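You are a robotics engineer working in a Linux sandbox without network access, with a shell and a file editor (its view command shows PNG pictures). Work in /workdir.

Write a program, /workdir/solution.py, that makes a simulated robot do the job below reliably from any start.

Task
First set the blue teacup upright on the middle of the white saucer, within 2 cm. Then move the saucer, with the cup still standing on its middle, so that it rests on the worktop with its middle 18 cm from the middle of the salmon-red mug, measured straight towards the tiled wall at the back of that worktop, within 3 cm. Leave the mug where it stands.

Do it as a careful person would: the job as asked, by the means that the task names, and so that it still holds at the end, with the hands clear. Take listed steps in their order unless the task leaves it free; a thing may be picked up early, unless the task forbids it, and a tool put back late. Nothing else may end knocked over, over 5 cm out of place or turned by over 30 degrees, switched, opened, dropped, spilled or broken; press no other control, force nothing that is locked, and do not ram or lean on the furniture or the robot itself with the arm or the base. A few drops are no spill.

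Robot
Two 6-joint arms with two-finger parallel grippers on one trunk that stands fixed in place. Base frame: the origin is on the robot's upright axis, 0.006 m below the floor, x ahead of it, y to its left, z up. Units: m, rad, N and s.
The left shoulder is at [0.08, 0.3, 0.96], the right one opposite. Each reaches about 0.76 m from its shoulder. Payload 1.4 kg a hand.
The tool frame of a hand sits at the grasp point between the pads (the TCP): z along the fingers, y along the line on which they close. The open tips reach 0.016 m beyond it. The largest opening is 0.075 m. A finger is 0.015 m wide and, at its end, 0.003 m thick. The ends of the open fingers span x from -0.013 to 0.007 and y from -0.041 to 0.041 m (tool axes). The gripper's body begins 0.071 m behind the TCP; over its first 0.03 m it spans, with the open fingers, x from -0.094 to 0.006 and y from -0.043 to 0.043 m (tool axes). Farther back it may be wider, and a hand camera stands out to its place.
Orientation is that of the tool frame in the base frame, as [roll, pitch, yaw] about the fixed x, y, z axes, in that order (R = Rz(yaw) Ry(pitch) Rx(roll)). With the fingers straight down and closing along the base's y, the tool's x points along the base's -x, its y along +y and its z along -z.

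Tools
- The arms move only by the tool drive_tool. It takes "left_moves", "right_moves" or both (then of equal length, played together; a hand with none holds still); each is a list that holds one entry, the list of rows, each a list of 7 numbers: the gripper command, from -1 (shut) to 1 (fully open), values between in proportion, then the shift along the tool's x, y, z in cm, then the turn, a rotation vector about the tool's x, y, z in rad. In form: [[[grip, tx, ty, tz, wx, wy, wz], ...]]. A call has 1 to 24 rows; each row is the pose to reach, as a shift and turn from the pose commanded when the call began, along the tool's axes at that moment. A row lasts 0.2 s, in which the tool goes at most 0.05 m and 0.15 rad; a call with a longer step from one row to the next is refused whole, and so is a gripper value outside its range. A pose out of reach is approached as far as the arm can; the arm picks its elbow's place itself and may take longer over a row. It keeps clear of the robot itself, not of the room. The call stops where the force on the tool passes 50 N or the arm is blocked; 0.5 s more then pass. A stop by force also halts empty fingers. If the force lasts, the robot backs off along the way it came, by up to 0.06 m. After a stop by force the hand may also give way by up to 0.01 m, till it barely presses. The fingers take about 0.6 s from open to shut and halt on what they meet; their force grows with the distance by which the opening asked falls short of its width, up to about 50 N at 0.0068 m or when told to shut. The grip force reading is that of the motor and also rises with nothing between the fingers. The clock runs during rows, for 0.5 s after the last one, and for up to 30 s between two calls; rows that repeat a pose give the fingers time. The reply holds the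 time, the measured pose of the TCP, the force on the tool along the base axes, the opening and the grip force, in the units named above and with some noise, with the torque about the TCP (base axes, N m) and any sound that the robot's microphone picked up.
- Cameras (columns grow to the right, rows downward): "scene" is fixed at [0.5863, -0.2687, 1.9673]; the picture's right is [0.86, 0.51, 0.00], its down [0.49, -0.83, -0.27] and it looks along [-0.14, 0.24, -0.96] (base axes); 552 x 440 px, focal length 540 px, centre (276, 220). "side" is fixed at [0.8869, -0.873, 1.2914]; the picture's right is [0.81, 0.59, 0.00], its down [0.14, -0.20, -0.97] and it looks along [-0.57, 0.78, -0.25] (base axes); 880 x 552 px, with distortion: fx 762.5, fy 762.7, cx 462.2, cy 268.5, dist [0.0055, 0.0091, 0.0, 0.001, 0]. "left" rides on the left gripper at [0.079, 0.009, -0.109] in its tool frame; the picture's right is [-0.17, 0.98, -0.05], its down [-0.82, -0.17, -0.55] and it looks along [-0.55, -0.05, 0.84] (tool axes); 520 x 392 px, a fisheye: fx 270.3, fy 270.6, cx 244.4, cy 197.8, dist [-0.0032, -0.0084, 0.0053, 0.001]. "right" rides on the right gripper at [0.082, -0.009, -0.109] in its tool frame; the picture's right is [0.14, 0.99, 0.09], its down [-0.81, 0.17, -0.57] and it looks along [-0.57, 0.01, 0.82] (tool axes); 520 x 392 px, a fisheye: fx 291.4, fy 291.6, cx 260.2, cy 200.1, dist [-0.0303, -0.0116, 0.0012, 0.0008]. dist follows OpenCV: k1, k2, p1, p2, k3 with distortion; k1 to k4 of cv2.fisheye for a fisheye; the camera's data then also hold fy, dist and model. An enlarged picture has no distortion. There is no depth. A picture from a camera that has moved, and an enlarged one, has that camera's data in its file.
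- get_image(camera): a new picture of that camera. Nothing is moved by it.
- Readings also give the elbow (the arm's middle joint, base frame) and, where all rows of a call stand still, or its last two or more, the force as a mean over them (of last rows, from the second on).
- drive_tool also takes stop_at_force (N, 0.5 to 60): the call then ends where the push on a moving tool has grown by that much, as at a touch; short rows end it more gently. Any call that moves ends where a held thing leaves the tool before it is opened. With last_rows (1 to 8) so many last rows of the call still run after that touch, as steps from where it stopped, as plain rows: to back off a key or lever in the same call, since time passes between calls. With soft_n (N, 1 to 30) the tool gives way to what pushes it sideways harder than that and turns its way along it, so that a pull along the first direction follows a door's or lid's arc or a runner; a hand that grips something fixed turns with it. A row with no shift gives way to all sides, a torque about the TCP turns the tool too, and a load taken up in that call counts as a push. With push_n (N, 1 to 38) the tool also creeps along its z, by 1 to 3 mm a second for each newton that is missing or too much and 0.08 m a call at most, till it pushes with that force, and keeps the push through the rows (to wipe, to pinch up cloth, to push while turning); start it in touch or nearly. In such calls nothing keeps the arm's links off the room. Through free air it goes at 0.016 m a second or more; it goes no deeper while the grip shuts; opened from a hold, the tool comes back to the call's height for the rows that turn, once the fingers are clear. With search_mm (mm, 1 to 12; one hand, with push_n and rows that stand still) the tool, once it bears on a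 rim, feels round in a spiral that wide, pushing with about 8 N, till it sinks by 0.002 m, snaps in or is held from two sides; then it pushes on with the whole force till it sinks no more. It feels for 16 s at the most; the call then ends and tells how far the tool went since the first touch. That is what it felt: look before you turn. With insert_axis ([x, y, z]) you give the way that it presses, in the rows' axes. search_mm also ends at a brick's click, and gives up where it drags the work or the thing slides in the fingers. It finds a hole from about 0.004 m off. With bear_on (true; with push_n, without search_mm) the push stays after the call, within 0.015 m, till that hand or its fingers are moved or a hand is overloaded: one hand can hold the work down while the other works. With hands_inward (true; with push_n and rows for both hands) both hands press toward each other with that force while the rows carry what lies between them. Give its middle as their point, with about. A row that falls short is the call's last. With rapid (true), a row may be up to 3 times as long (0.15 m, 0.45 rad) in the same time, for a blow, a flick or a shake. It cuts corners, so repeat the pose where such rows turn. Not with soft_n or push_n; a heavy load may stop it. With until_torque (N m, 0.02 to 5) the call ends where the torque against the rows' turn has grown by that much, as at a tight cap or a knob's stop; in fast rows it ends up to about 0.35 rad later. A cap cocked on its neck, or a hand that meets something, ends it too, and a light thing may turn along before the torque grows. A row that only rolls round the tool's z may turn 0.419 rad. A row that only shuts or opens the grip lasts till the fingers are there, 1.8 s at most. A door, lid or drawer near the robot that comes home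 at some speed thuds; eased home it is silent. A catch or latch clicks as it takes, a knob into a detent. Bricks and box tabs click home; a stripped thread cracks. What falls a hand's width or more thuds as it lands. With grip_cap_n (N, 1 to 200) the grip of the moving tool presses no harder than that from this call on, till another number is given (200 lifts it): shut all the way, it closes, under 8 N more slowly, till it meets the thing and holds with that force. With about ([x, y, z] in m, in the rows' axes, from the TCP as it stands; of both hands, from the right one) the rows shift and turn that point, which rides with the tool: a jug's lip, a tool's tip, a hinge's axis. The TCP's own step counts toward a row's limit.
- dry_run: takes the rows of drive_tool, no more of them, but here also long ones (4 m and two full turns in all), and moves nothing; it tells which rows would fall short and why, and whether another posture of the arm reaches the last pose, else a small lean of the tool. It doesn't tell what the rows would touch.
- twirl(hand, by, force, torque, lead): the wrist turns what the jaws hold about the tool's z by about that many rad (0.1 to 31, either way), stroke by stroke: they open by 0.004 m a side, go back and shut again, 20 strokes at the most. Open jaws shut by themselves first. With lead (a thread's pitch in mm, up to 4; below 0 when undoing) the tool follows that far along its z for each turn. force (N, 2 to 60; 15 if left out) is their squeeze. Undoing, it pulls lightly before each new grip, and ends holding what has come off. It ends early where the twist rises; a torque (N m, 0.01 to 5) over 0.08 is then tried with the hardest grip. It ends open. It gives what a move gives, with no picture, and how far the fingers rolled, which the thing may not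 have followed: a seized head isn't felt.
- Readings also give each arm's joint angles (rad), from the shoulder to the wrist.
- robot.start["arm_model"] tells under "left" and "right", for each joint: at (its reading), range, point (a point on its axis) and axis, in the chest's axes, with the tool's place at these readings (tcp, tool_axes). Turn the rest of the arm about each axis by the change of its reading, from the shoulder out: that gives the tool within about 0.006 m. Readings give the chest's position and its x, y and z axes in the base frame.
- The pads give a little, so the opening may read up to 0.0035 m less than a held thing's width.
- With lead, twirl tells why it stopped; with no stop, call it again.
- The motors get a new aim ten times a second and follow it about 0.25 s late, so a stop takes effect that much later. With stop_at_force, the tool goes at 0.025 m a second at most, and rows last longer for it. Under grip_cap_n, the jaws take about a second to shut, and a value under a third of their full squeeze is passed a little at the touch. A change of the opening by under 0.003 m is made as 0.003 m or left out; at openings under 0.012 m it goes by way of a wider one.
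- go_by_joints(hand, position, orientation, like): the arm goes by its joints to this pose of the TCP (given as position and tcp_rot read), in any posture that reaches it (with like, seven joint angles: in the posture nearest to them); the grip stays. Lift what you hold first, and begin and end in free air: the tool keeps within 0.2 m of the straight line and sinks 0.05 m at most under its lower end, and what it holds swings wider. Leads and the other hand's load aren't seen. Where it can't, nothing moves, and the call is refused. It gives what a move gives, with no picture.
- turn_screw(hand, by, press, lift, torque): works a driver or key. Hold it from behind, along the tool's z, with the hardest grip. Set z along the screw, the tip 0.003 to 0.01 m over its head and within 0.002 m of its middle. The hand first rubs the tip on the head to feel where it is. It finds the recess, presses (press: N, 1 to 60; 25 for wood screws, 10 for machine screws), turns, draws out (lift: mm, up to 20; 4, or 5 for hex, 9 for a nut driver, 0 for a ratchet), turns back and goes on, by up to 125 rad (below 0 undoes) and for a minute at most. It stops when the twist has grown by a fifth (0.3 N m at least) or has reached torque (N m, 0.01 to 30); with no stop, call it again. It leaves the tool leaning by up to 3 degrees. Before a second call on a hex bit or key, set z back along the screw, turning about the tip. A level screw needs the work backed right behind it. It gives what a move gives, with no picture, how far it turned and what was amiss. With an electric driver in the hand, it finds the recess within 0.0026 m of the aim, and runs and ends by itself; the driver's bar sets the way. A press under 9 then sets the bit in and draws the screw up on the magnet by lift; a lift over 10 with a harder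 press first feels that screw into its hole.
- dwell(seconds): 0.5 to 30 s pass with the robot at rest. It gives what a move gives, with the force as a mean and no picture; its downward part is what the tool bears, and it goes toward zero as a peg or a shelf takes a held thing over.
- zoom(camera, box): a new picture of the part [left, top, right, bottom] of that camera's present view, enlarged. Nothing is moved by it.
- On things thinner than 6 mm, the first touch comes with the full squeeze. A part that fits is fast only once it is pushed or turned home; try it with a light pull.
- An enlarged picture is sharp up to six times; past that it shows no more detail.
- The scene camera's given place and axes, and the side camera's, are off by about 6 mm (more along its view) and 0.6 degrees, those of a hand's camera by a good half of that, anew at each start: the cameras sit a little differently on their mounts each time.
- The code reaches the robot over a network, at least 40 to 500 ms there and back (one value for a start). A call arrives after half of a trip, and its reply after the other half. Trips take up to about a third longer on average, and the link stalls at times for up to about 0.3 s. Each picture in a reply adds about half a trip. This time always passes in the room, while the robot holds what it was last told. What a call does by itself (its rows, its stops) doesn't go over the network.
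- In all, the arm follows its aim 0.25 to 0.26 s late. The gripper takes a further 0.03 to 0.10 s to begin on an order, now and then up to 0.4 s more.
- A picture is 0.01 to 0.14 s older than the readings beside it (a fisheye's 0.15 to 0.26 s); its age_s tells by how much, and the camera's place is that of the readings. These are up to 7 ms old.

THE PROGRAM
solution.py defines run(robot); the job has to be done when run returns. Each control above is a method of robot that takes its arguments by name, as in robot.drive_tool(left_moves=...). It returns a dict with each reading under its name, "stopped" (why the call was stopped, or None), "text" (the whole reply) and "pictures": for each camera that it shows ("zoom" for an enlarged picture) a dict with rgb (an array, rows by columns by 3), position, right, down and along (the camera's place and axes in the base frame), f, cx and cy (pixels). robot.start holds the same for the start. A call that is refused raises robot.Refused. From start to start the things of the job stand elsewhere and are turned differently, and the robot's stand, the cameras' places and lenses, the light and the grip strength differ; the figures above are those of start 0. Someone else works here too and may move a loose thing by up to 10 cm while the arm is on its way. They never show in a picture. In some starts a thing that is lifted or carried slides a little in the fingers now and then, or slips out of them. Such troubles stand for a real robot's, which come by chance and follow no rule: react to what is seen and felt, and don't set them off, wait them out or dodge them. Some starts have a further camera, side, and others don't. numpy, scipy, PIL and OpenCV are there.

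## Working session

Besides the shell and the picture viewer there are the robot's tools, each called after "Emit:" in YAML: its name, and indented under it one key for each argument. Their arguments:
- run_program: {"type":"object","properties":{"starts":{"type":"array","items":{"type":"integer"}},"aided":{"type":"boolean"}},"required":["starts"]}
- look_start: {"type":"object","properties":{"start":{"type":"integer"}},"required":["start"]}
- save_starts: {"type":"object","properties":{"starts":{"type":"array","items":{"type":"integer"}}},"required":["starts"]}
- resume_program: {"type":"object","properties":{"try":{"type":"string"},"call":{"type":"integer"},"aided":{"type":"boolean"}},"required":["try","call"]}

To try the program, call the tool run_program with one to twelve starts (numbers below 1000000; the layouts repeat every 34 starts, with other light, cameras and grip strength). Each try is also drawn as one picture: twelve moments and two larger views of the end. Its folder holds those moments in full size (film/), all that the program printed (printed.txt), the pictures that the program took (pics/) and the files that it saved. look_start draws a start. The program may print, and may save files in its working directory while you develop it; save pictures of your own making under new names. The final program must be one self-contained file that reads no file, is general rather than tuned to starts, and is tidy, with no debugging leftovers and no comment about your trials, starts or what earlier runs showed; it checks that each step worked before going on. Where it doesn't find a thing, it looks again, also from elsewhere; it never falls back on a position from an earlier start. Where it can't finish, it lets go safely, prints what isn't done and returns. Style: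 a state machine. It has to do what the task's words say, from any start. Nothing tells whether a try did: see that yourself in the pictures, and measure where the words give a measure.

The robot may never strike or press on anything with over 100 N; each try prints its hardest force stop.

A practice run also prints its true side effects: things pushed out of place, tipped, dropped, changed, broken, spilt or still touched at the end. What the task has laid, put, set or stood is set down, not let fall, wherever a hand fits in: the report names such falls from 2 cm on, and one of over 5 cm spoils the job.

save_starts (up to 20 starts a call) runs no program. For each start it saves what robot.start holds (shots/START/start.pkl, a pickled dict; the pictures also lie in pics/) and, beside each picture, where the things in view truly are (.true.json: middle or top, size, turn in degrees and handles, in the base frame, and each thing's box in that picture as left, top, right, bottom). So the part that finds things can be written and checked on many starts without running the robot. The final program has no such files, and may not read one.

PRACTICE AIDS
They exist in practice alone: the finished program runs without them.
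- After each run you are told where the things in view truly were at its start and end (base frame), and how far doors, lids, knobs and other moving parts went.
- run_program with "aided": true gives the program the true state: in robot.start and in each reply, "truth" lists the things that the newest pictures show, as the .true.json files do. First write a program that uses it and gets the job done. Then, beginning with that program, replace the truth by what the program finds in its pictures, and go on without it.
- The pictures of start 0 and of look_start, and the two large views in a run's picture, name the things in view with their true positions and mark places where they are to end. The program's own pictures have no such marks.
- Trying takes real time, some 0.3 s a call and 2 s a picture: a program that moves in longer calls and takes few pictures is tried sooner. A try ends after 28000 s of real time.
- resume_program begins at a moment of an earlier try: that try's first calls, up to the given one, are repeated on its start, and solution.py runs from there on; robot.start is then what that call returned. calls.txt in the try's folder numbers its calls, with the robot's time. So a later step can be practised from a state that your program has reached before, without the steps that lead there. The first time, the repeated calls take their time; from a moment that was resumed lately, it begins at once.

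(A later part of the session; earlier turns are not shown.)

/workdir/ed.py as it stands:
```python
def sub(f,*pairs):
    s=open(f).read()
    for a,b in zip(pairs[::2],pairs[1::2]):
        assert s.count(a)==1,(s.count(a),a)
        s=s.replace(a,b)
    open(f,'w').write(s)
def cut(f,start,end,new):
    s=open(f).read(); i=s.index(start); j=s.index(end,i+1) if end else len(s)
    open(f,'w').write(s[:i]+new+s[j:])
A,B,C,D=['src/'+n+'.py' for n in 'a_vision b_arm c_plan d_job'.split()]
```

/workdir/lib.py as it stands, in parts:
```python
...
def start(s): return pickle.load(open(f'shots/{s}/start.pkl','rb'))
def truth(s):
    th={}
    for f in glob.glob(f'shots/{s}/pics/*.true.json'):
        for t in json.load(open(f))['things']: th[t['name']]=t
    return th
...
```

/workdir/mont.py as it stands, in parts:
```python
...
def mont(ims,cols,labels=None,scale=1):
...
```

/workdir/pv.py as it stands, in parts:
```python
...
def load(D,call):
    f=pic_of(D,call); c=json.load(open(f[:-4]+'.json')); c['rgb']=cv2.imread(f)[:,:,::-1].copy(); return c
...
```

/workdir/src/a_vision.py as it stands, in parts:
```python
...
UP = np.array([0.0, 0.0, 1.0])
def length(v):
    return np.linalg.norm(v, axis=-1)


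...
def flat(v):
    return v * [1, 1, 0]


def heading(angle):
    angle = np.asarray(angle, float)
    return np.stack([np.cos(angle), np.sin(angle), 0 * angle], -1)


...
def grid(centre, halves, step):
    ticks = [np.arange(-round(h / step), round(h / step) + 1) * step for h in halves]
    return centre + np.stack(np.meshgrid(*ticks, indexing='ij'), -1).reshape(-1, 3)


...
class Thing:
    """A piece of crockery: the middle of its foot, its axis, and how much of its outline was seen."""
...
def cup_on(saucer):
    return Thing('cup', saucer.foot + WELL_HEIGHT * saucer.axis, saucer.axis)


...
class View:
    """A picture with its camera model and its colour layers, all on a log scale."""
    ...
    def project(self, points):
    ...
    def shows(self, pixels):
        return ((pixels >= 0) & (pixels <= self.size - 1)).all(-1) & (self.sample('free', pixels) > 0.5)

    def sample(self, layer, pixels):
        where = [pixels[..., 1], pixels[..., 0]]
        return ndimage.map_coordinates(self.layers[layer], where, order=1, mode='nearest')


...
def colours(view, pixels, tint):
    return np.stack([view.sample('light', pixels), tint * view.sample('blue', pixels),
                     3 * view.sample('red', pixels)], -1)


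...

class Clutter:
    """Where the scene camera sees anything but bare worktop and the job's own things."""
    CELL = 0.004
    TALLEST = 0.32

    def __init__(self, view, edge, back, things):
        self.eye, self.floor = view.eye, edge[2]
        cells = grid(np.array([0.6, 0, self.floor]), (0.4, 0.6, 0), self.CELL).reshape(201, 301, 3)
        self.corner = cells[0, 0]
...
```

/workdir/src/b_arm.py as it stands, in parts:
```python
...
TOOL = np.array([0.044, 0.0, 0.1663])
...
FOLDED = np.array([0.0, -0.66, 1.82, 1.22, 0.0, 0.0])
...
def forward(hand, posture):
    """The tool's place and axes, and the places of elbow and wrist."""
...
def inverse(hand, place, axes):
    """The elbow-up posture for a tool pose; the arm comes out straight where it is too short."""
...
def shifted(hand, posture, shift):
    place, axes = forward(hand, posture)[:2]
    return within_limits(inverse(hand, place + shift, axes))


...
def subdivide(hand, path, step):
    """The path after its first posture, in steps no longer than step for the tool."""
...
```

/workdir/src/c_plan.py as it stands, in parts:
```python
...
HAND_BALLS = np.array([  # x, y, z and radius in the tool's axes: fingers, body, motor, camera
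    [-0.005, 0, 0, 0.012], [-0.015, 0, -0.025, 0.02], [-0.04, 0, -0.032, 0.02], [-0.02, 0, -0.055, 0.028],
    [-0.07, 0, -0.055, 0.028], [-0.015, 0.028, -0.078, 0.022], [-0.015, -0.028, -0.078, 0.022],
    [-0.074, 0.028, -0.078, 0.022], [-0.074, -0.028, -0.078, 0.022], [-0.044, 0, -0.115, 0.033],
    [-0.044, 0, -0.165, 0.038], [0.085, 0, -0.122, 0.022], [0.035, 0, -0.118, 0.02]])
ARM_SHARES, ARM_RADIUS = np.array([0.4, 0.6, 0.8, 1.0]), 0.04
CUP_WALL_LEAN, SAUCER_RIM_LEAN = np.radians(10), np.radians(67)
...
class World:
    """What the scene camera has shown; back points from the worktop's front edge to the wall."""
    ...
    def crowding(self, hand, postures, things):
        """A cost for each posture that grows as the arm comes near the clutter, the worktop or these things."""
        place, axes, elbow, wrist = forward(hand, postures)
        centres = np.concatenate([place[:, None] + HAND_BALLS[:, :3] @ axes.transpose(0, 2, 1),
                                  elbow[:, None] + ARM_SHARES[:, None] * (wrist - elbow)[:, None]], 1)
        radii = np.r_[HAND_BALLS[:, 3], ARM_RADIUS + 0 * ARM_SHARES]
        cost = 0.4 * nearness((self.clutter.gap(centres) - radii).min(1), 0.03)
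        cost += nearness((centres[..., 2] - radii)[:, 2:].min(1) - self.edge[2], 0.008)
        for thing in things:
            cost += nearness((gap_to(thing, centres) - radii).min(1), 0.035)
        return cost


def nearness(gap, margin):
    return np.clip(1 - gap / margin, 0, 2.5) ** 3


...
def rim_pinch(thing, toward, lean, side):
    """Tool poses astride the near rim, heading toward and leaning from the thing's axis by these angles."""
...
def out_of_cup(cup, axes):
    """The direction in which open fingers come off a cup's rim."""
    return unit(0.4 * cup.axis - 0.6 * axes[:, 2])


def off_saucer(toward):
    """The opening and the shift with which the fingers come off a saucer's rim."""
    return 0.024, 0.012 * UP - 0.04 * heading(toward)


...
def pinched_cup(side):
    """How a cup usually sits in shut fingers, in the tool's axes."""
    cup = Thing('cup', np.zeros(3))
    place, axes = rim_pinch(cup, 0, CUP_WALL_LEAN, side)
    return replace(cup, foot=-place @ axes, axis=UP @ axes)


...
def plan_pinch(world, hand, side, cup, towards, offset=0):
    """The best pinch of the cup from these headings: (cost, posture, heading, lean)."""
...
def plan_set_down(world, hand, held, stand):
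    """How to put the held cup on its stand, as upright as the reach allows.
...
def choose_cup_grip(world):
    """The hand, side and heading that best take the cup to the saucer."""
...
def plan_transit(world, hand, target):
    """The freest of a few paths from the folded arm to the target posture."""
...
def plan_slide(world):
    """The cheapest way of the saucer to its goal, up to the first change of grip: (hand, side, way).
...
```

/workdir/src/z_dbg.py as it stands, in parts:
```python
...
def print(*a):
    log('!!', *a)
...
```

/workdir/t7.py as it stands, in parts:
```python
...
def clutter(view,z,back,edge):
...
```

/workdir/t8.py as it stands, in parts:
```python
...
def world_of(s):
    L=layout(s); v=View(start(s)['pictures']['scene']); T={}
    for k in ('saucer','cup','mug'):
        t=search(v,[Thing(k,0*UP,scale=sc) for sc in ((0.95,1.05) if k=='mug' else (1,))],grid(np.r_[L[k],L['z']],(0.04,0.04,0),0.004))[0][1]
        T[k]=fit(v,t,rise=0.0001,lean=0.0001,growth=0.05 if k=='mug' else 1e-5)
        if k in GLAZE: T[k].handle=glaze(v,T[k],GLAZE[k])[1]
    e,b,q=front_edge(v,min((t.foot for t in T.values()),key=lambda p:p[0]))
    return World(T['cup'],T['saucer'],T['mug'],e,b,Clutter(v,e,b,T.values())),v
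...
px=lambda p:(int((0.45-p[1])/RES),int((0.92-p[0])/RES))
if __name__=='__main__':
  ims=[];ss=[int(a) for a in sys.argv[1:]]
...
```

View /workdir/v/a.png

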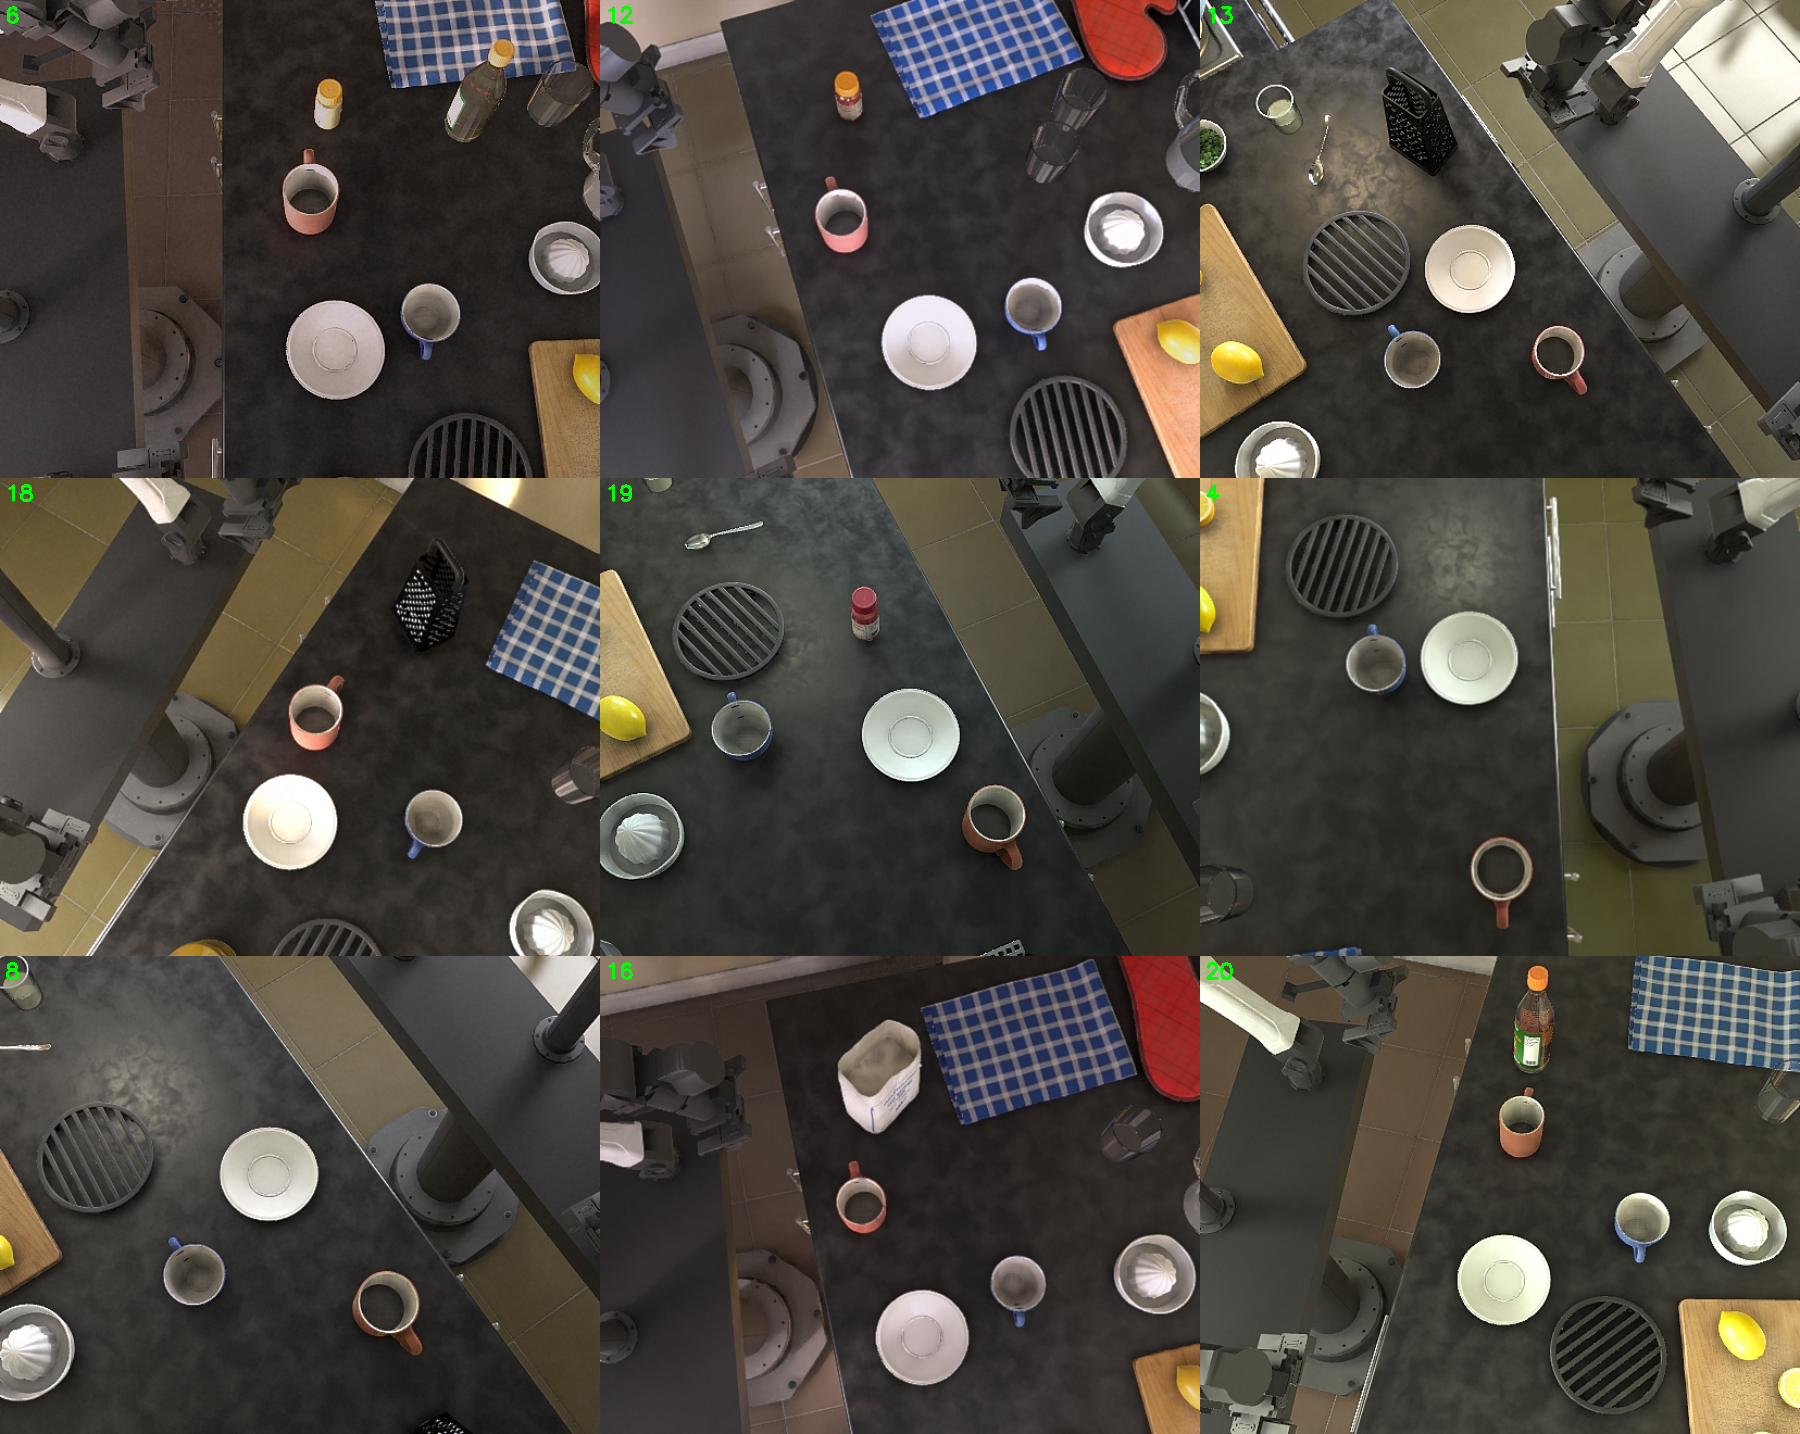

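```bash
cd /workdir && cat > t14.py <<'E'
from t8 import *
import re
# true clearance of the planned postures
def obstacles(s):
    out={}
    T={}
    for k in (s,s+34,s+102,s+136):
        if os.path.exists(f'shots/{k}'): T.update(truth(k))
    for n,t in T.items():
        if n in('teacup','saucer','mug') or 'centre' not in t: continue
        c=np.array(t['centre'])
        if c[2]>0.9 and c[0]<1 and abs(c[1])<0.7 and max(t['size'][:2])<0.25: out[n]=(c,np.mean(t['size'][:2])/2,c[2]+t['size'][2]/2)
    return out
def clear(s,hand,qs):
    place,axes,elbow,wrist=forward(hand,qs)
    root=place-axes@TOOL
    C=np.concatenate([place[:,None]+HAND_BALLS[:,:3]@axes.transpose(0,2,1),elbow[:,None]+ARM_SHARES[:,None]*(wrist-elbow)[:,None]],1); R=np.r_[HAND_BALLS[:,3],ARM_RADIUS+0*ARM_SHARES]
    g=[((np.maximum(length(flat(C-c))-r,C[...,2]-top)-R).min(),n) for n,(c,r,top) in obstacles(s).items()]
    g=min(g,default=(1,''))
    return f'{g[0]*1000:.0f}:{g[1]}' if g[0]<0.05 else '-'
def report(s,W):
    hand,side,toward=choose_cup_grip(W); c,q,toward,lean=plan_pinch(W,hand,side,W.cup,[toward])[:4]
    hover=shifted(hand,q,0.07*out_of_cup(W.cup,forward(hand,q)[1])+0.01*UP)
    q2=plan_set_down(W,hand,pinched_cup(side),cup_on(W.saucer))[1]
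    tr=lambda q:clear(s,hand,subdivide(hand,np.r_[[FOLDED],plan_transit(W,hand,q)],0.02))
    o=f'{s} cup {hand[0]}{side} {tr(hover)} {clear(s,hand,np.linspace(q,q2,9))} {tr(shifted(hand,q2,0.04*UP))}'
    for k in range(4):
        W.cup=replace(W.cup,foot=W.saucer.foot)
        try: hand,side,way=plan_slide(W)
        except Setback: o+=' | NONE'; break
        feet,tw=way[:,:3],way[:,3]
        pl,ax=rim_pinch(W.saucer,tw,SAUCER_RIM_LEAN,side); qs=inverse(hand,pl+feet-feet[0],ax)
        o+=f' | {hand[0]}{side} {np.degrees(tw[0]):.0f}>{np.degrees(tw[-1]):.0f} {tr(shifted(hand,qs[0],0.06*UP-0.04*heading(tw[0])))} {clear(s,hand,qs)} '
        W.saucer=replace(W.saucer,foot=feet[-1]);W.cup=replace(W.cup,foot=W.saucer.foot)
        o+=tr(shifted(hand,qs[-1],off_saucer(tw[-1])[1]))
        if length(flat(feet[-1]-W.goal))<0.021: break
    print(o,flush=True)
if __name__=='__main__':
  for s in [int(a) for a in sys.argv[1:]] or range(34): report(s,world_of(s)[0])
E
python t14.py | tail -34
```

```text
0 cup r-1 - - - | r-1 20>50 - - 31:spice jar
1 cup r-1 - - - | r-1 20>60 - 15:trivet 29:trivet
2 cup r-1 - 45:trivet - | r1 40>60 - - -
3 cup r-1 - 39:trivet - | r1 40>60 - - -
4 cup r1 - - - | r1 10>60 - - -
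5 cup r1 - - - | r-1 20>60 - - -
6 cup r-1 - - - | r-1 20>50 - - -
7 cup r-1 - - - | r-1 20>60 - 40:trivet 29:trivet
8 cup r1 - - - | r1 10>60 - - -
9 cup r1 - - - | r-1 30>60 - - -
10 cup r-1 - - - | r-1 40>60 - - -
11 cup r-1 - - - | r1 40>60 - - -
12 cup r-1 - - - | r-1 20>50 - - -
13 cup r-1 - - - | r-1 0>50 - 37:trivet 25:trivet
14 cup r1 - - - | r1 30>70 - - -
15 cup r1 - - - | r-1 10>50 - - -
16 cup r-1 - - - | r-1 30>60 - - -
17 cup r-1 - 47:trivet - | r-1 20>60 41:tumbler 49:tumbler -
18 cup r-1 - - - | r-1 30>50 - - -
19 cup r1 - 45:spice jar - | r-1 30>60 - - 35:spice jar
20 cup r-1 - - - | r-1 30>50 - - -
21 cup r1 -10:condiment bottle -24:condiment bottle - | l-1 -40>-40 - 33:condiment bottle 38:condiment bottle | r-1 0>70 - -35:condiment bottle -49:condiment bottle
22 cup r-1 - - - | r-1 20>50 - - -
23 cup l1 - - - | r1 50>70 - - -
24 cup r1 - - - | r-1 30>50 - - -
25 cup r-1 - - - | r1 40>60 - - -
26 cup l-1 - - - | r1 30>60 - - -
27 cup r-1 - - - | r1 30>60 - - -
28 cup r-1 - 47:trivet - | r-1 30>50 44:spice jar - -
29 cup l-1 19:beer bottle - - | r-1 30>50 - - -
30 cup r-1 - 41:trivet - | r1 40>70 - 45:trivet -
31 cup r-1 32:olive oil bottle 48:olive oil bottle - | r-1 20>50 41:olive oil bottle 42:olive oil bottle -
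32 cup l-1 12:beer bottle - - | r1 -20>60 - 29:trivet 41:trivet
33 cup r-1 - - - | r-1 30>60 - - -
```

Emit:
save_starts:
  starts: [102,103,104,105,106,107,108,109,110,111,112,113,114,115,116,117,118]

```text
shots/102: start.pkl, pics/000_scene.true.json, pics/000_right.true.json, pics/000_left.true.json, pics/000_side.true.json
shots/103: start.pkl, pics/000_scene.true.json, pics/000_right.true.json, pics/000_left.true.json, pics/000_side.true.json
shots/104: start.pkl, pics/000_scene.true.json, pics/000_right.true.json, pics/000_left.true.json, pics/000_side.true.json
shots/105: start.pkl, pics/000_scene.true.json, pics/000_right.true.json, pics/000_left.true.json, pics/000_side.true.json
shots/106: start.pkl, pics/000_scene.true.json, pics/000_right.true.json, pics/000_left.true.json, pics/000_side.true.json
shots/107: start.pkl, pics/000_scene.true.json, pics/000_right.true.json, pics/000_left.true.json, pics/000_side.true.json
shots/108: start.pkl, pics/000_scene.true.json, pics/000_right.true.json, pics/000_left.true.json, pics/000_side.true.json
shots/109: start.pkl, pics/000_scene.true.json, pics/000_right.true.json, pics/000_left.true.json, pics/000_side.true.json
shots/110: start.pkl, pics/000_scene.true.json, pics/000_right.true.json, pics/000_left.true.json, pics/000_side.true.json
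shots/111: start.pkl, pics/000_scene.true.json, pics/000_right.true.json, pics/000_left.true.json, pics/000_side.true.json
shots/112: start.pkl, pics/000_scene.true.json, pics/000_right.true.json, pics/000_left.true.json, pics/000_side.true.json
shots/113: start.pkl, pics/000_scene.true.json, pics/000_right.true.json, pics/000_left.true.json, pics/000_side.true.json
shots/114: start.pkl, pics/000_scene.true.json, pics/000_right.true.json, pics/000_left.true.json, pics/000_side.true.json
shots/115: start.pkl, pics/000_scene.true.json, pics/000_right.true.json, pics/000_left.true.json, pics/000_side.true.json
shots/116: start.pkl, pics/000_scene.true.json, pics/000_right.true.json, pics/000_left.true.json, pics/000_side.true.json
shots/117: start.pkl, pics/000_scene.true.json, pics/000_right.true.json, pics/000_left.true.json, pics/000_side.true.json
shots/118: start.pkl, pics/000_scene.true.json, pics/000_right.true.json, pics/000_left.true.json, pics/000_side.true.json
```

Emit:
save_starts:
  starts: [119,120,121,122,123,124,125,126,127,128,129,130,131,132,133,134,135,153,148,157]

```text
shots/119: start.pkl, pics/000_scene.true.json, pics/000_right.true.json, pics/000_left.true.json, pics/000_side.true.json
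shots/120: start.pkl, pics/000_scene.true.json, pics/000_right.true.json, pics/000_left.true.json, pics/000_side.true.json
shots/121: start.pkl, pics/000_scene.true.json, pics/000_right.true.json, pics/000_left.true.json, pics/000_side.true.json
shots/122: start.pkl, pics/000_scene.true.json, pics/000_right.true.json, pics/000_left.true.json, pics/000_side.true.json
shots/123: start.pkl, pics/000_scene.true.json, pics/000_right.true.json, pics/000_left.true.json, pics/000_side.true.json
shots/124: start.pkl, pics/000_scene.true.json, pics/000_right.true.json, pics/000_left.true.json, pics/000_side.true.json
shots/125: start.pkl, pics/000_scene.true.json, pics/000_right.true.json, pics/000_left.true.json, pics/000_side.true.json
shots/126: start.pkl, pics/000_scene.true.json, pics/000_right.true.json, pics/000_left.true.json, pics/000_side.true.json
shots/127: start.pkl, pics/000_scene.true.json, pics/000_right.true.json, pics/000_left.true.json, pics/000_side.true.json
shots/128: start.pkl, pics/000_scene.true.json, pics/000_right.true.json, pics/000_left.true.json, pics/000_side.true.json
shots/129: start.pkl, pics/000_scene.true.json, pics/000_right.true.json, pics/000_left.true.json, pics/000_side.true.json
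shots/130: start.pkl, pics/000_scene.true.json, pics/000_right.true.json, pics/000_left.true.json, pics/000_side.true.json
shots/131: start.pkl, pics/000_scene.true.json, pics/000_right.true.json, pics/000_left.true.json, pics/000_side.true.json
shots/132: start.pkl, pics/000_scene.true.json, pics/000_right.true.json, pics/000_left.true.json, pics/000_side.true.json
shots/133: start.pkl, pics/000_scene.true.json, pics/000_right.true.json, pics/000_left.true.json, pics/000_side.true.json
shots/134: start.pkl, pics/000_scene.true.json, pics/000_right.true.json, pics/000_left.true.json, pics/000_side.true.json
shots/135: start.pkl, pics/000_scene.true.json, pics/000_right.true.json, pics/000_left.true.json, pics/000_side.true.json
shots/153: start.pkl, pics/000_scene.true.json, pics/000_right.true.json, pics/000_left.true.json, pics/000_side.true.json
shots/148: start.pkl, pics/000_scene.true.json, pics/000_right.true.json, pics/000_left.true.json, pics/000_side.true.json
shots/157: start.pkl, pics/000_scene.true.json, pics/000_right.true.json, pics/000_left.true.json, pics/000_side.true.json
```

```bash
cd /workdir && cat > t15.py <<'E'
from t8 import *
ims=[];ss=[int(a) for a in sys.argv[1:]]
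for s in ss:
    v=View(start(s)['pictures']['scene']); L=v.layers['light']
    d=np.abs(L-cv2.GaussianBlur(L,(0,0),1.6))
    r=np.sqrt(cv2.GaussianBlur(d*d,(0,0),2.0))
    print(s,np.round(np.percentile(r,[25,50]),4),np.round(v.eye,2),v.camera['f'])
    im=v.camera['rgb'][:,:,::-1].copy()
    for th,col in((0.03,(255,120,0)),(0.045,(0,255,0))):
        m=r>th; im[m&~ndimage.binary_erosion(m)]=col
    ims.append(im)
cv2.imwrite('v/a.png',mont(ims,3,ss))
E
python t15.py 17 119 153 13 114 148 | tail -6
```

```text
17 [0.009 0.016] [0.43 0.04 1.99] 565.0
119 [0.018 0.027] [0.67 0.03 1.98] 555.5
153 [0.01 0.02] [0.09 0.14 2.26] 604.4
13 [0.011 0.019] [0.56 0.05 1.97] 585.0
114 [0.008 0.013] [ 0.34 -0.35  1.93] 604.4
148 [0.015 0.021] [ 0.44 -0.02  1.98] 604.4
```

View /workdir/v/a.png

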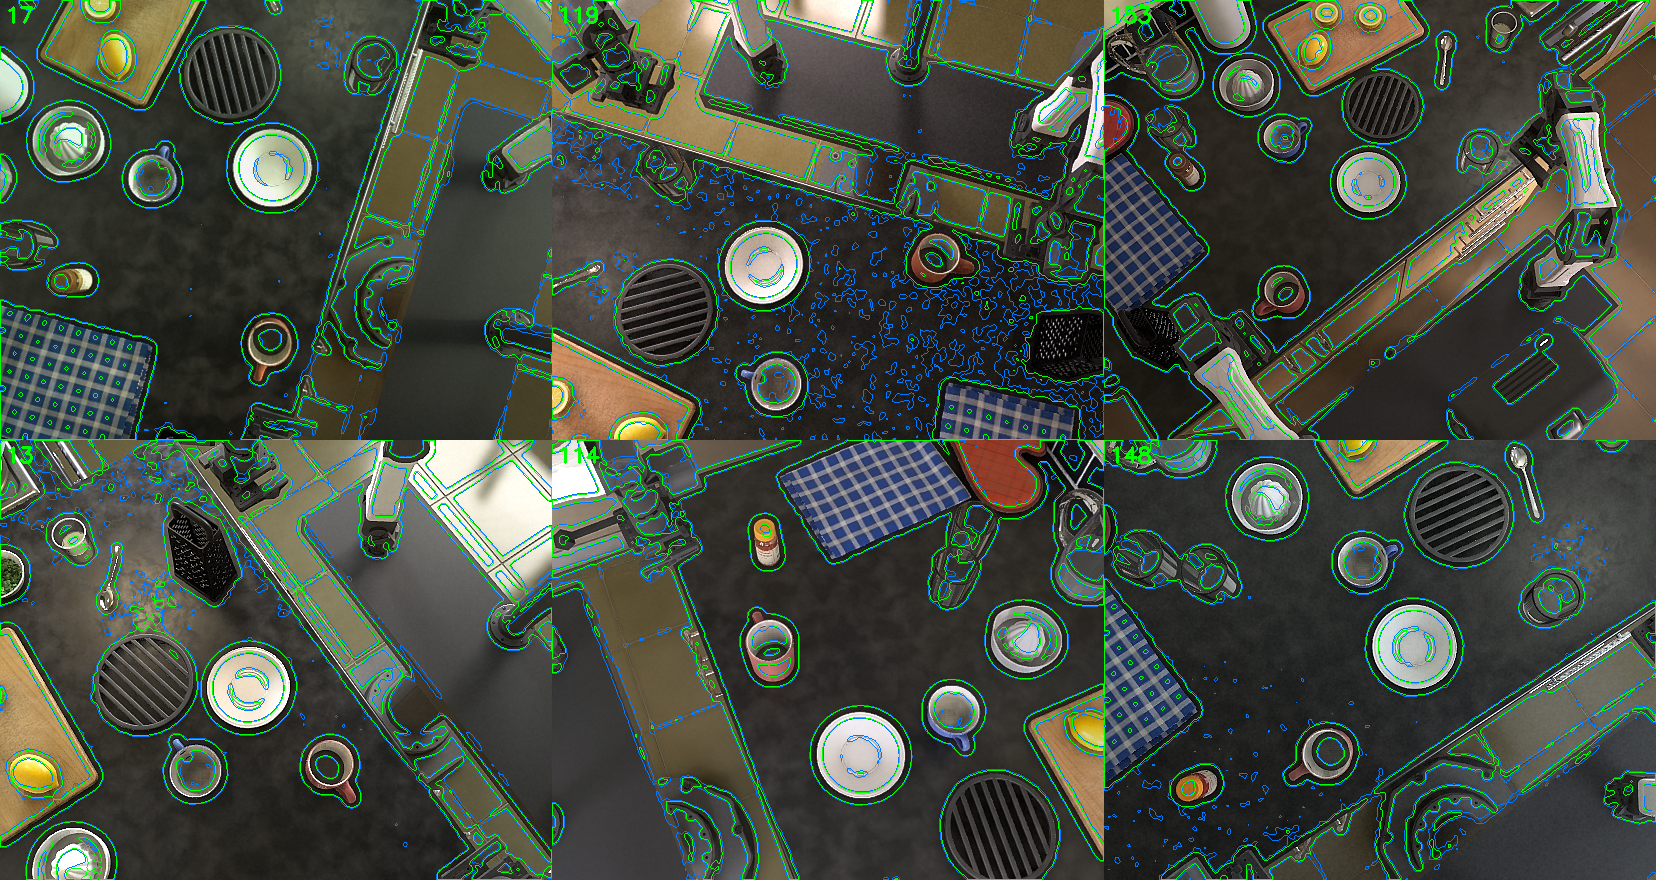

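```bash
cd /workdir && cp -r src dev/src_025 && python - <<'E'
from ed import *
cut(A,"class Clutter:",None,'''def signed_distance(mask):
    mask = np.pad(mask, 1, constant_values=not mask.any())
    return (ndimage.distance_transform_edt(~mask) - ndimage.distance_transform_edt(mask))[1:-1, 1:-1]


def solid(mask):
    return ndimage.binary_fill_holes(ndimage.binary_closing(mask, iterations=3))


def off_colour(view, pixels, top):
    """Where the colour is not that of the bare worktop round about."""
    colour = colours(view, pixels, 2)
    usual = np.median(colour[top], 0)
    odd = length(colour - usual) > 0.35
    for _ in range(6):
        bare = (top & ~ndimage.binary_dilation(odd))[..., None] * 1.0
        ground = ((ndimage.gaussian_filter(colour * bare, (10, 10, 0)) + 0.01 * usual)
                  / (ndimage.gaussian_filter(bare, (10, 10, 0)) + 0.01))
        odd = ndimage.gaussian_filter(np.minimum(length(colour - ground), 0.5), 1.2) > 0.23
    return top & odd


def sharp_lines(view, pixels, top):
    """Where there is finer detail than on the bare worktop, which gives away glass and dark things."""
    light = view.layers['light']
    view.layers['detail'] = np.sqrt(ndimage.gaussian_filter((light - ndimage.gaussian_filter(light, 1.6)) ** 2, 2))
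    detail = view.sample('detail', pixels)
    return top & (detail > max(0.045, 1.8 * np.median(detail[top])))


class Clutter:
    """Maps of the worktop: 'any' other thing, 'slim' ones (likely to stand tall), and what stays 'unseen'."""
    CELL = 0.004
    TALLEST, BROAD = 0.32, 0.075

    def __init__(self, view, edge, back, things):
        self.eye, self.edge, self.back = view.eye, edge, back
        cells = grid(np.array([0.6, 0, edge[2]]), (0.4, 0.6, 0), self.CELL).reshape(201, 301, 3)
        self.corner = cells[0, 0]
        pixels = view.project(cells)
        top = view.shows(pixels) & ((cells - edge) @ back > 0.012)
        own = [self.shadow(thing.foot + share * (thing.mouth - thing.foot))
               for thing in things for share in np.linspace(-1, 1, 7)]
        apart = length(cells[:, :, None] - own).min(-1) > 0.088
        lined = ndimage.binary_erosion(solid(sharp_lines(view, pixels, top) & apart), iterations=2)
        taken = ndimage.binary_opening(solid(off_colour(view, pixels, top)) & apart | lined, iterations=3)
        broad = self.distance(self.distance(taken | ~top | ~apart) < -self.BROAD) < self.BROAD + 0.01
        slim = ndimage.binary_opening(taken & ~broad, iterations=4)
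        self.gaps = {'unseen': self.distance(~top)}
        for kind, mask in (('any', taken), ('slim', slim)):
            cut_off = ~top & (self.distance(mask & (self.gaps['unseen'] < 0.015)) < 0.08)
            self.gaps[kind] = np.maximum(self.distance(mask | cut_off), -0.02)

    def distance(self, mask):
        if not mask.any():
            return np.ones(mask.shape)
        return (ndimage.distance_transform_edt(~mask) - ndimage.distance_transform_edt(mask)) * self.CELL

    def shadow(self, points):
        return self.eye + (points - self.eye) * ((self.eye[2] - self.edge[2]) / (self.eye[2] - points[..., 2:]))

    def gap(self, points, kind='any'):
        """How far the points are at least from whatever may stand there."""
        gaps = [ndimage.map_coordinates(self.gaps[kind], np.moveaxis((p - self.corner) / self.CELL, -1, 0)[:2],
                                        order=1, mode='nearest') for p in (points, self.shadow(points))]
        beyond = points - self.edge
        return np.max([*gaps, -beyond @ self.back, beyond[..., 2] - self.TALLEST], 0)
''')
cut(A,"def signed_distance","def solid","")
sub(C,"""        cost = 0.4 * nearness((self.clutter.gap(centres) - radii).min(1), 0.03)
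""","""        cost = 0.25 * nearness((self.clutter.gap(centres) - radii).min(1), 0.03)
        cost += 1.2 * nearness((self.clutter.gap(centres, 'slim') - radii).min(1), 0.03)
        cost += 2 * np.maximum(radii - self.clutter.gap(centres, 'unseen'), 0).sum(1)
""")
E
cat > t16.py <<'E'
from t14 import *
import copy
ALL=[*range(40),*range(102,136),148,153,157]
def cached(s):
    f=f'dev/w{s}.pkl'; v=View(start(s)['pictures']['scene'])
    if not os.path.exists(f):
        W=world_of(s)[0]; pickle.dump([vars(t) for t in (W.cup,W.saucer,W.mug)]+[W.edge,W.back],open(f,'wb'))
    *T,e,b=pickle.load(open(f,'rb')); T=[Thing(**t) for t in T]
    return World(*T,e,b,Clutter(v,e,b,T)),v
def plan_view(W,v):
    X,Y=np.meshgrid(np.arange(0.92,0.2,-RES),np.arange(0.45,-0.45,-RES),indexing='ij'); P=np.stack([X,Y,X*0+W.edge[2]],-1); uv=v.project(P).astype(np.float32)
    im=cv2.remap(v.camera['rgb'][:,:,::-1],uv[...,0],uv[...,1],cv2.INTER_LINEAR)
    for k,c in(('any',(0,255,0)),('slim',(0,0,255))):
        m=W.clutter.gap(P,k)<0.002; im[m&~ndimage.binary_erosion(m)]=c
    return im
if __name__=='__main__':
    ss=[int(a) for a in sys.argv[1:]]
    cv2.imwrite('v/a.png',mont([plan_view(*cached(s)) for s in ss],6,ss))
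E
python t16.py 17 119 153 13 115 148 21 123 157 18 120 8 110 4 16 118 31 133 29 32 134 1 7 109 | tail -1 | cut -c1-80
```

```text
[ 0.231 -0.3    1.039] [(array([-0.631,  0.024,  1.345,  1.529,  0.008, -0.625])
```

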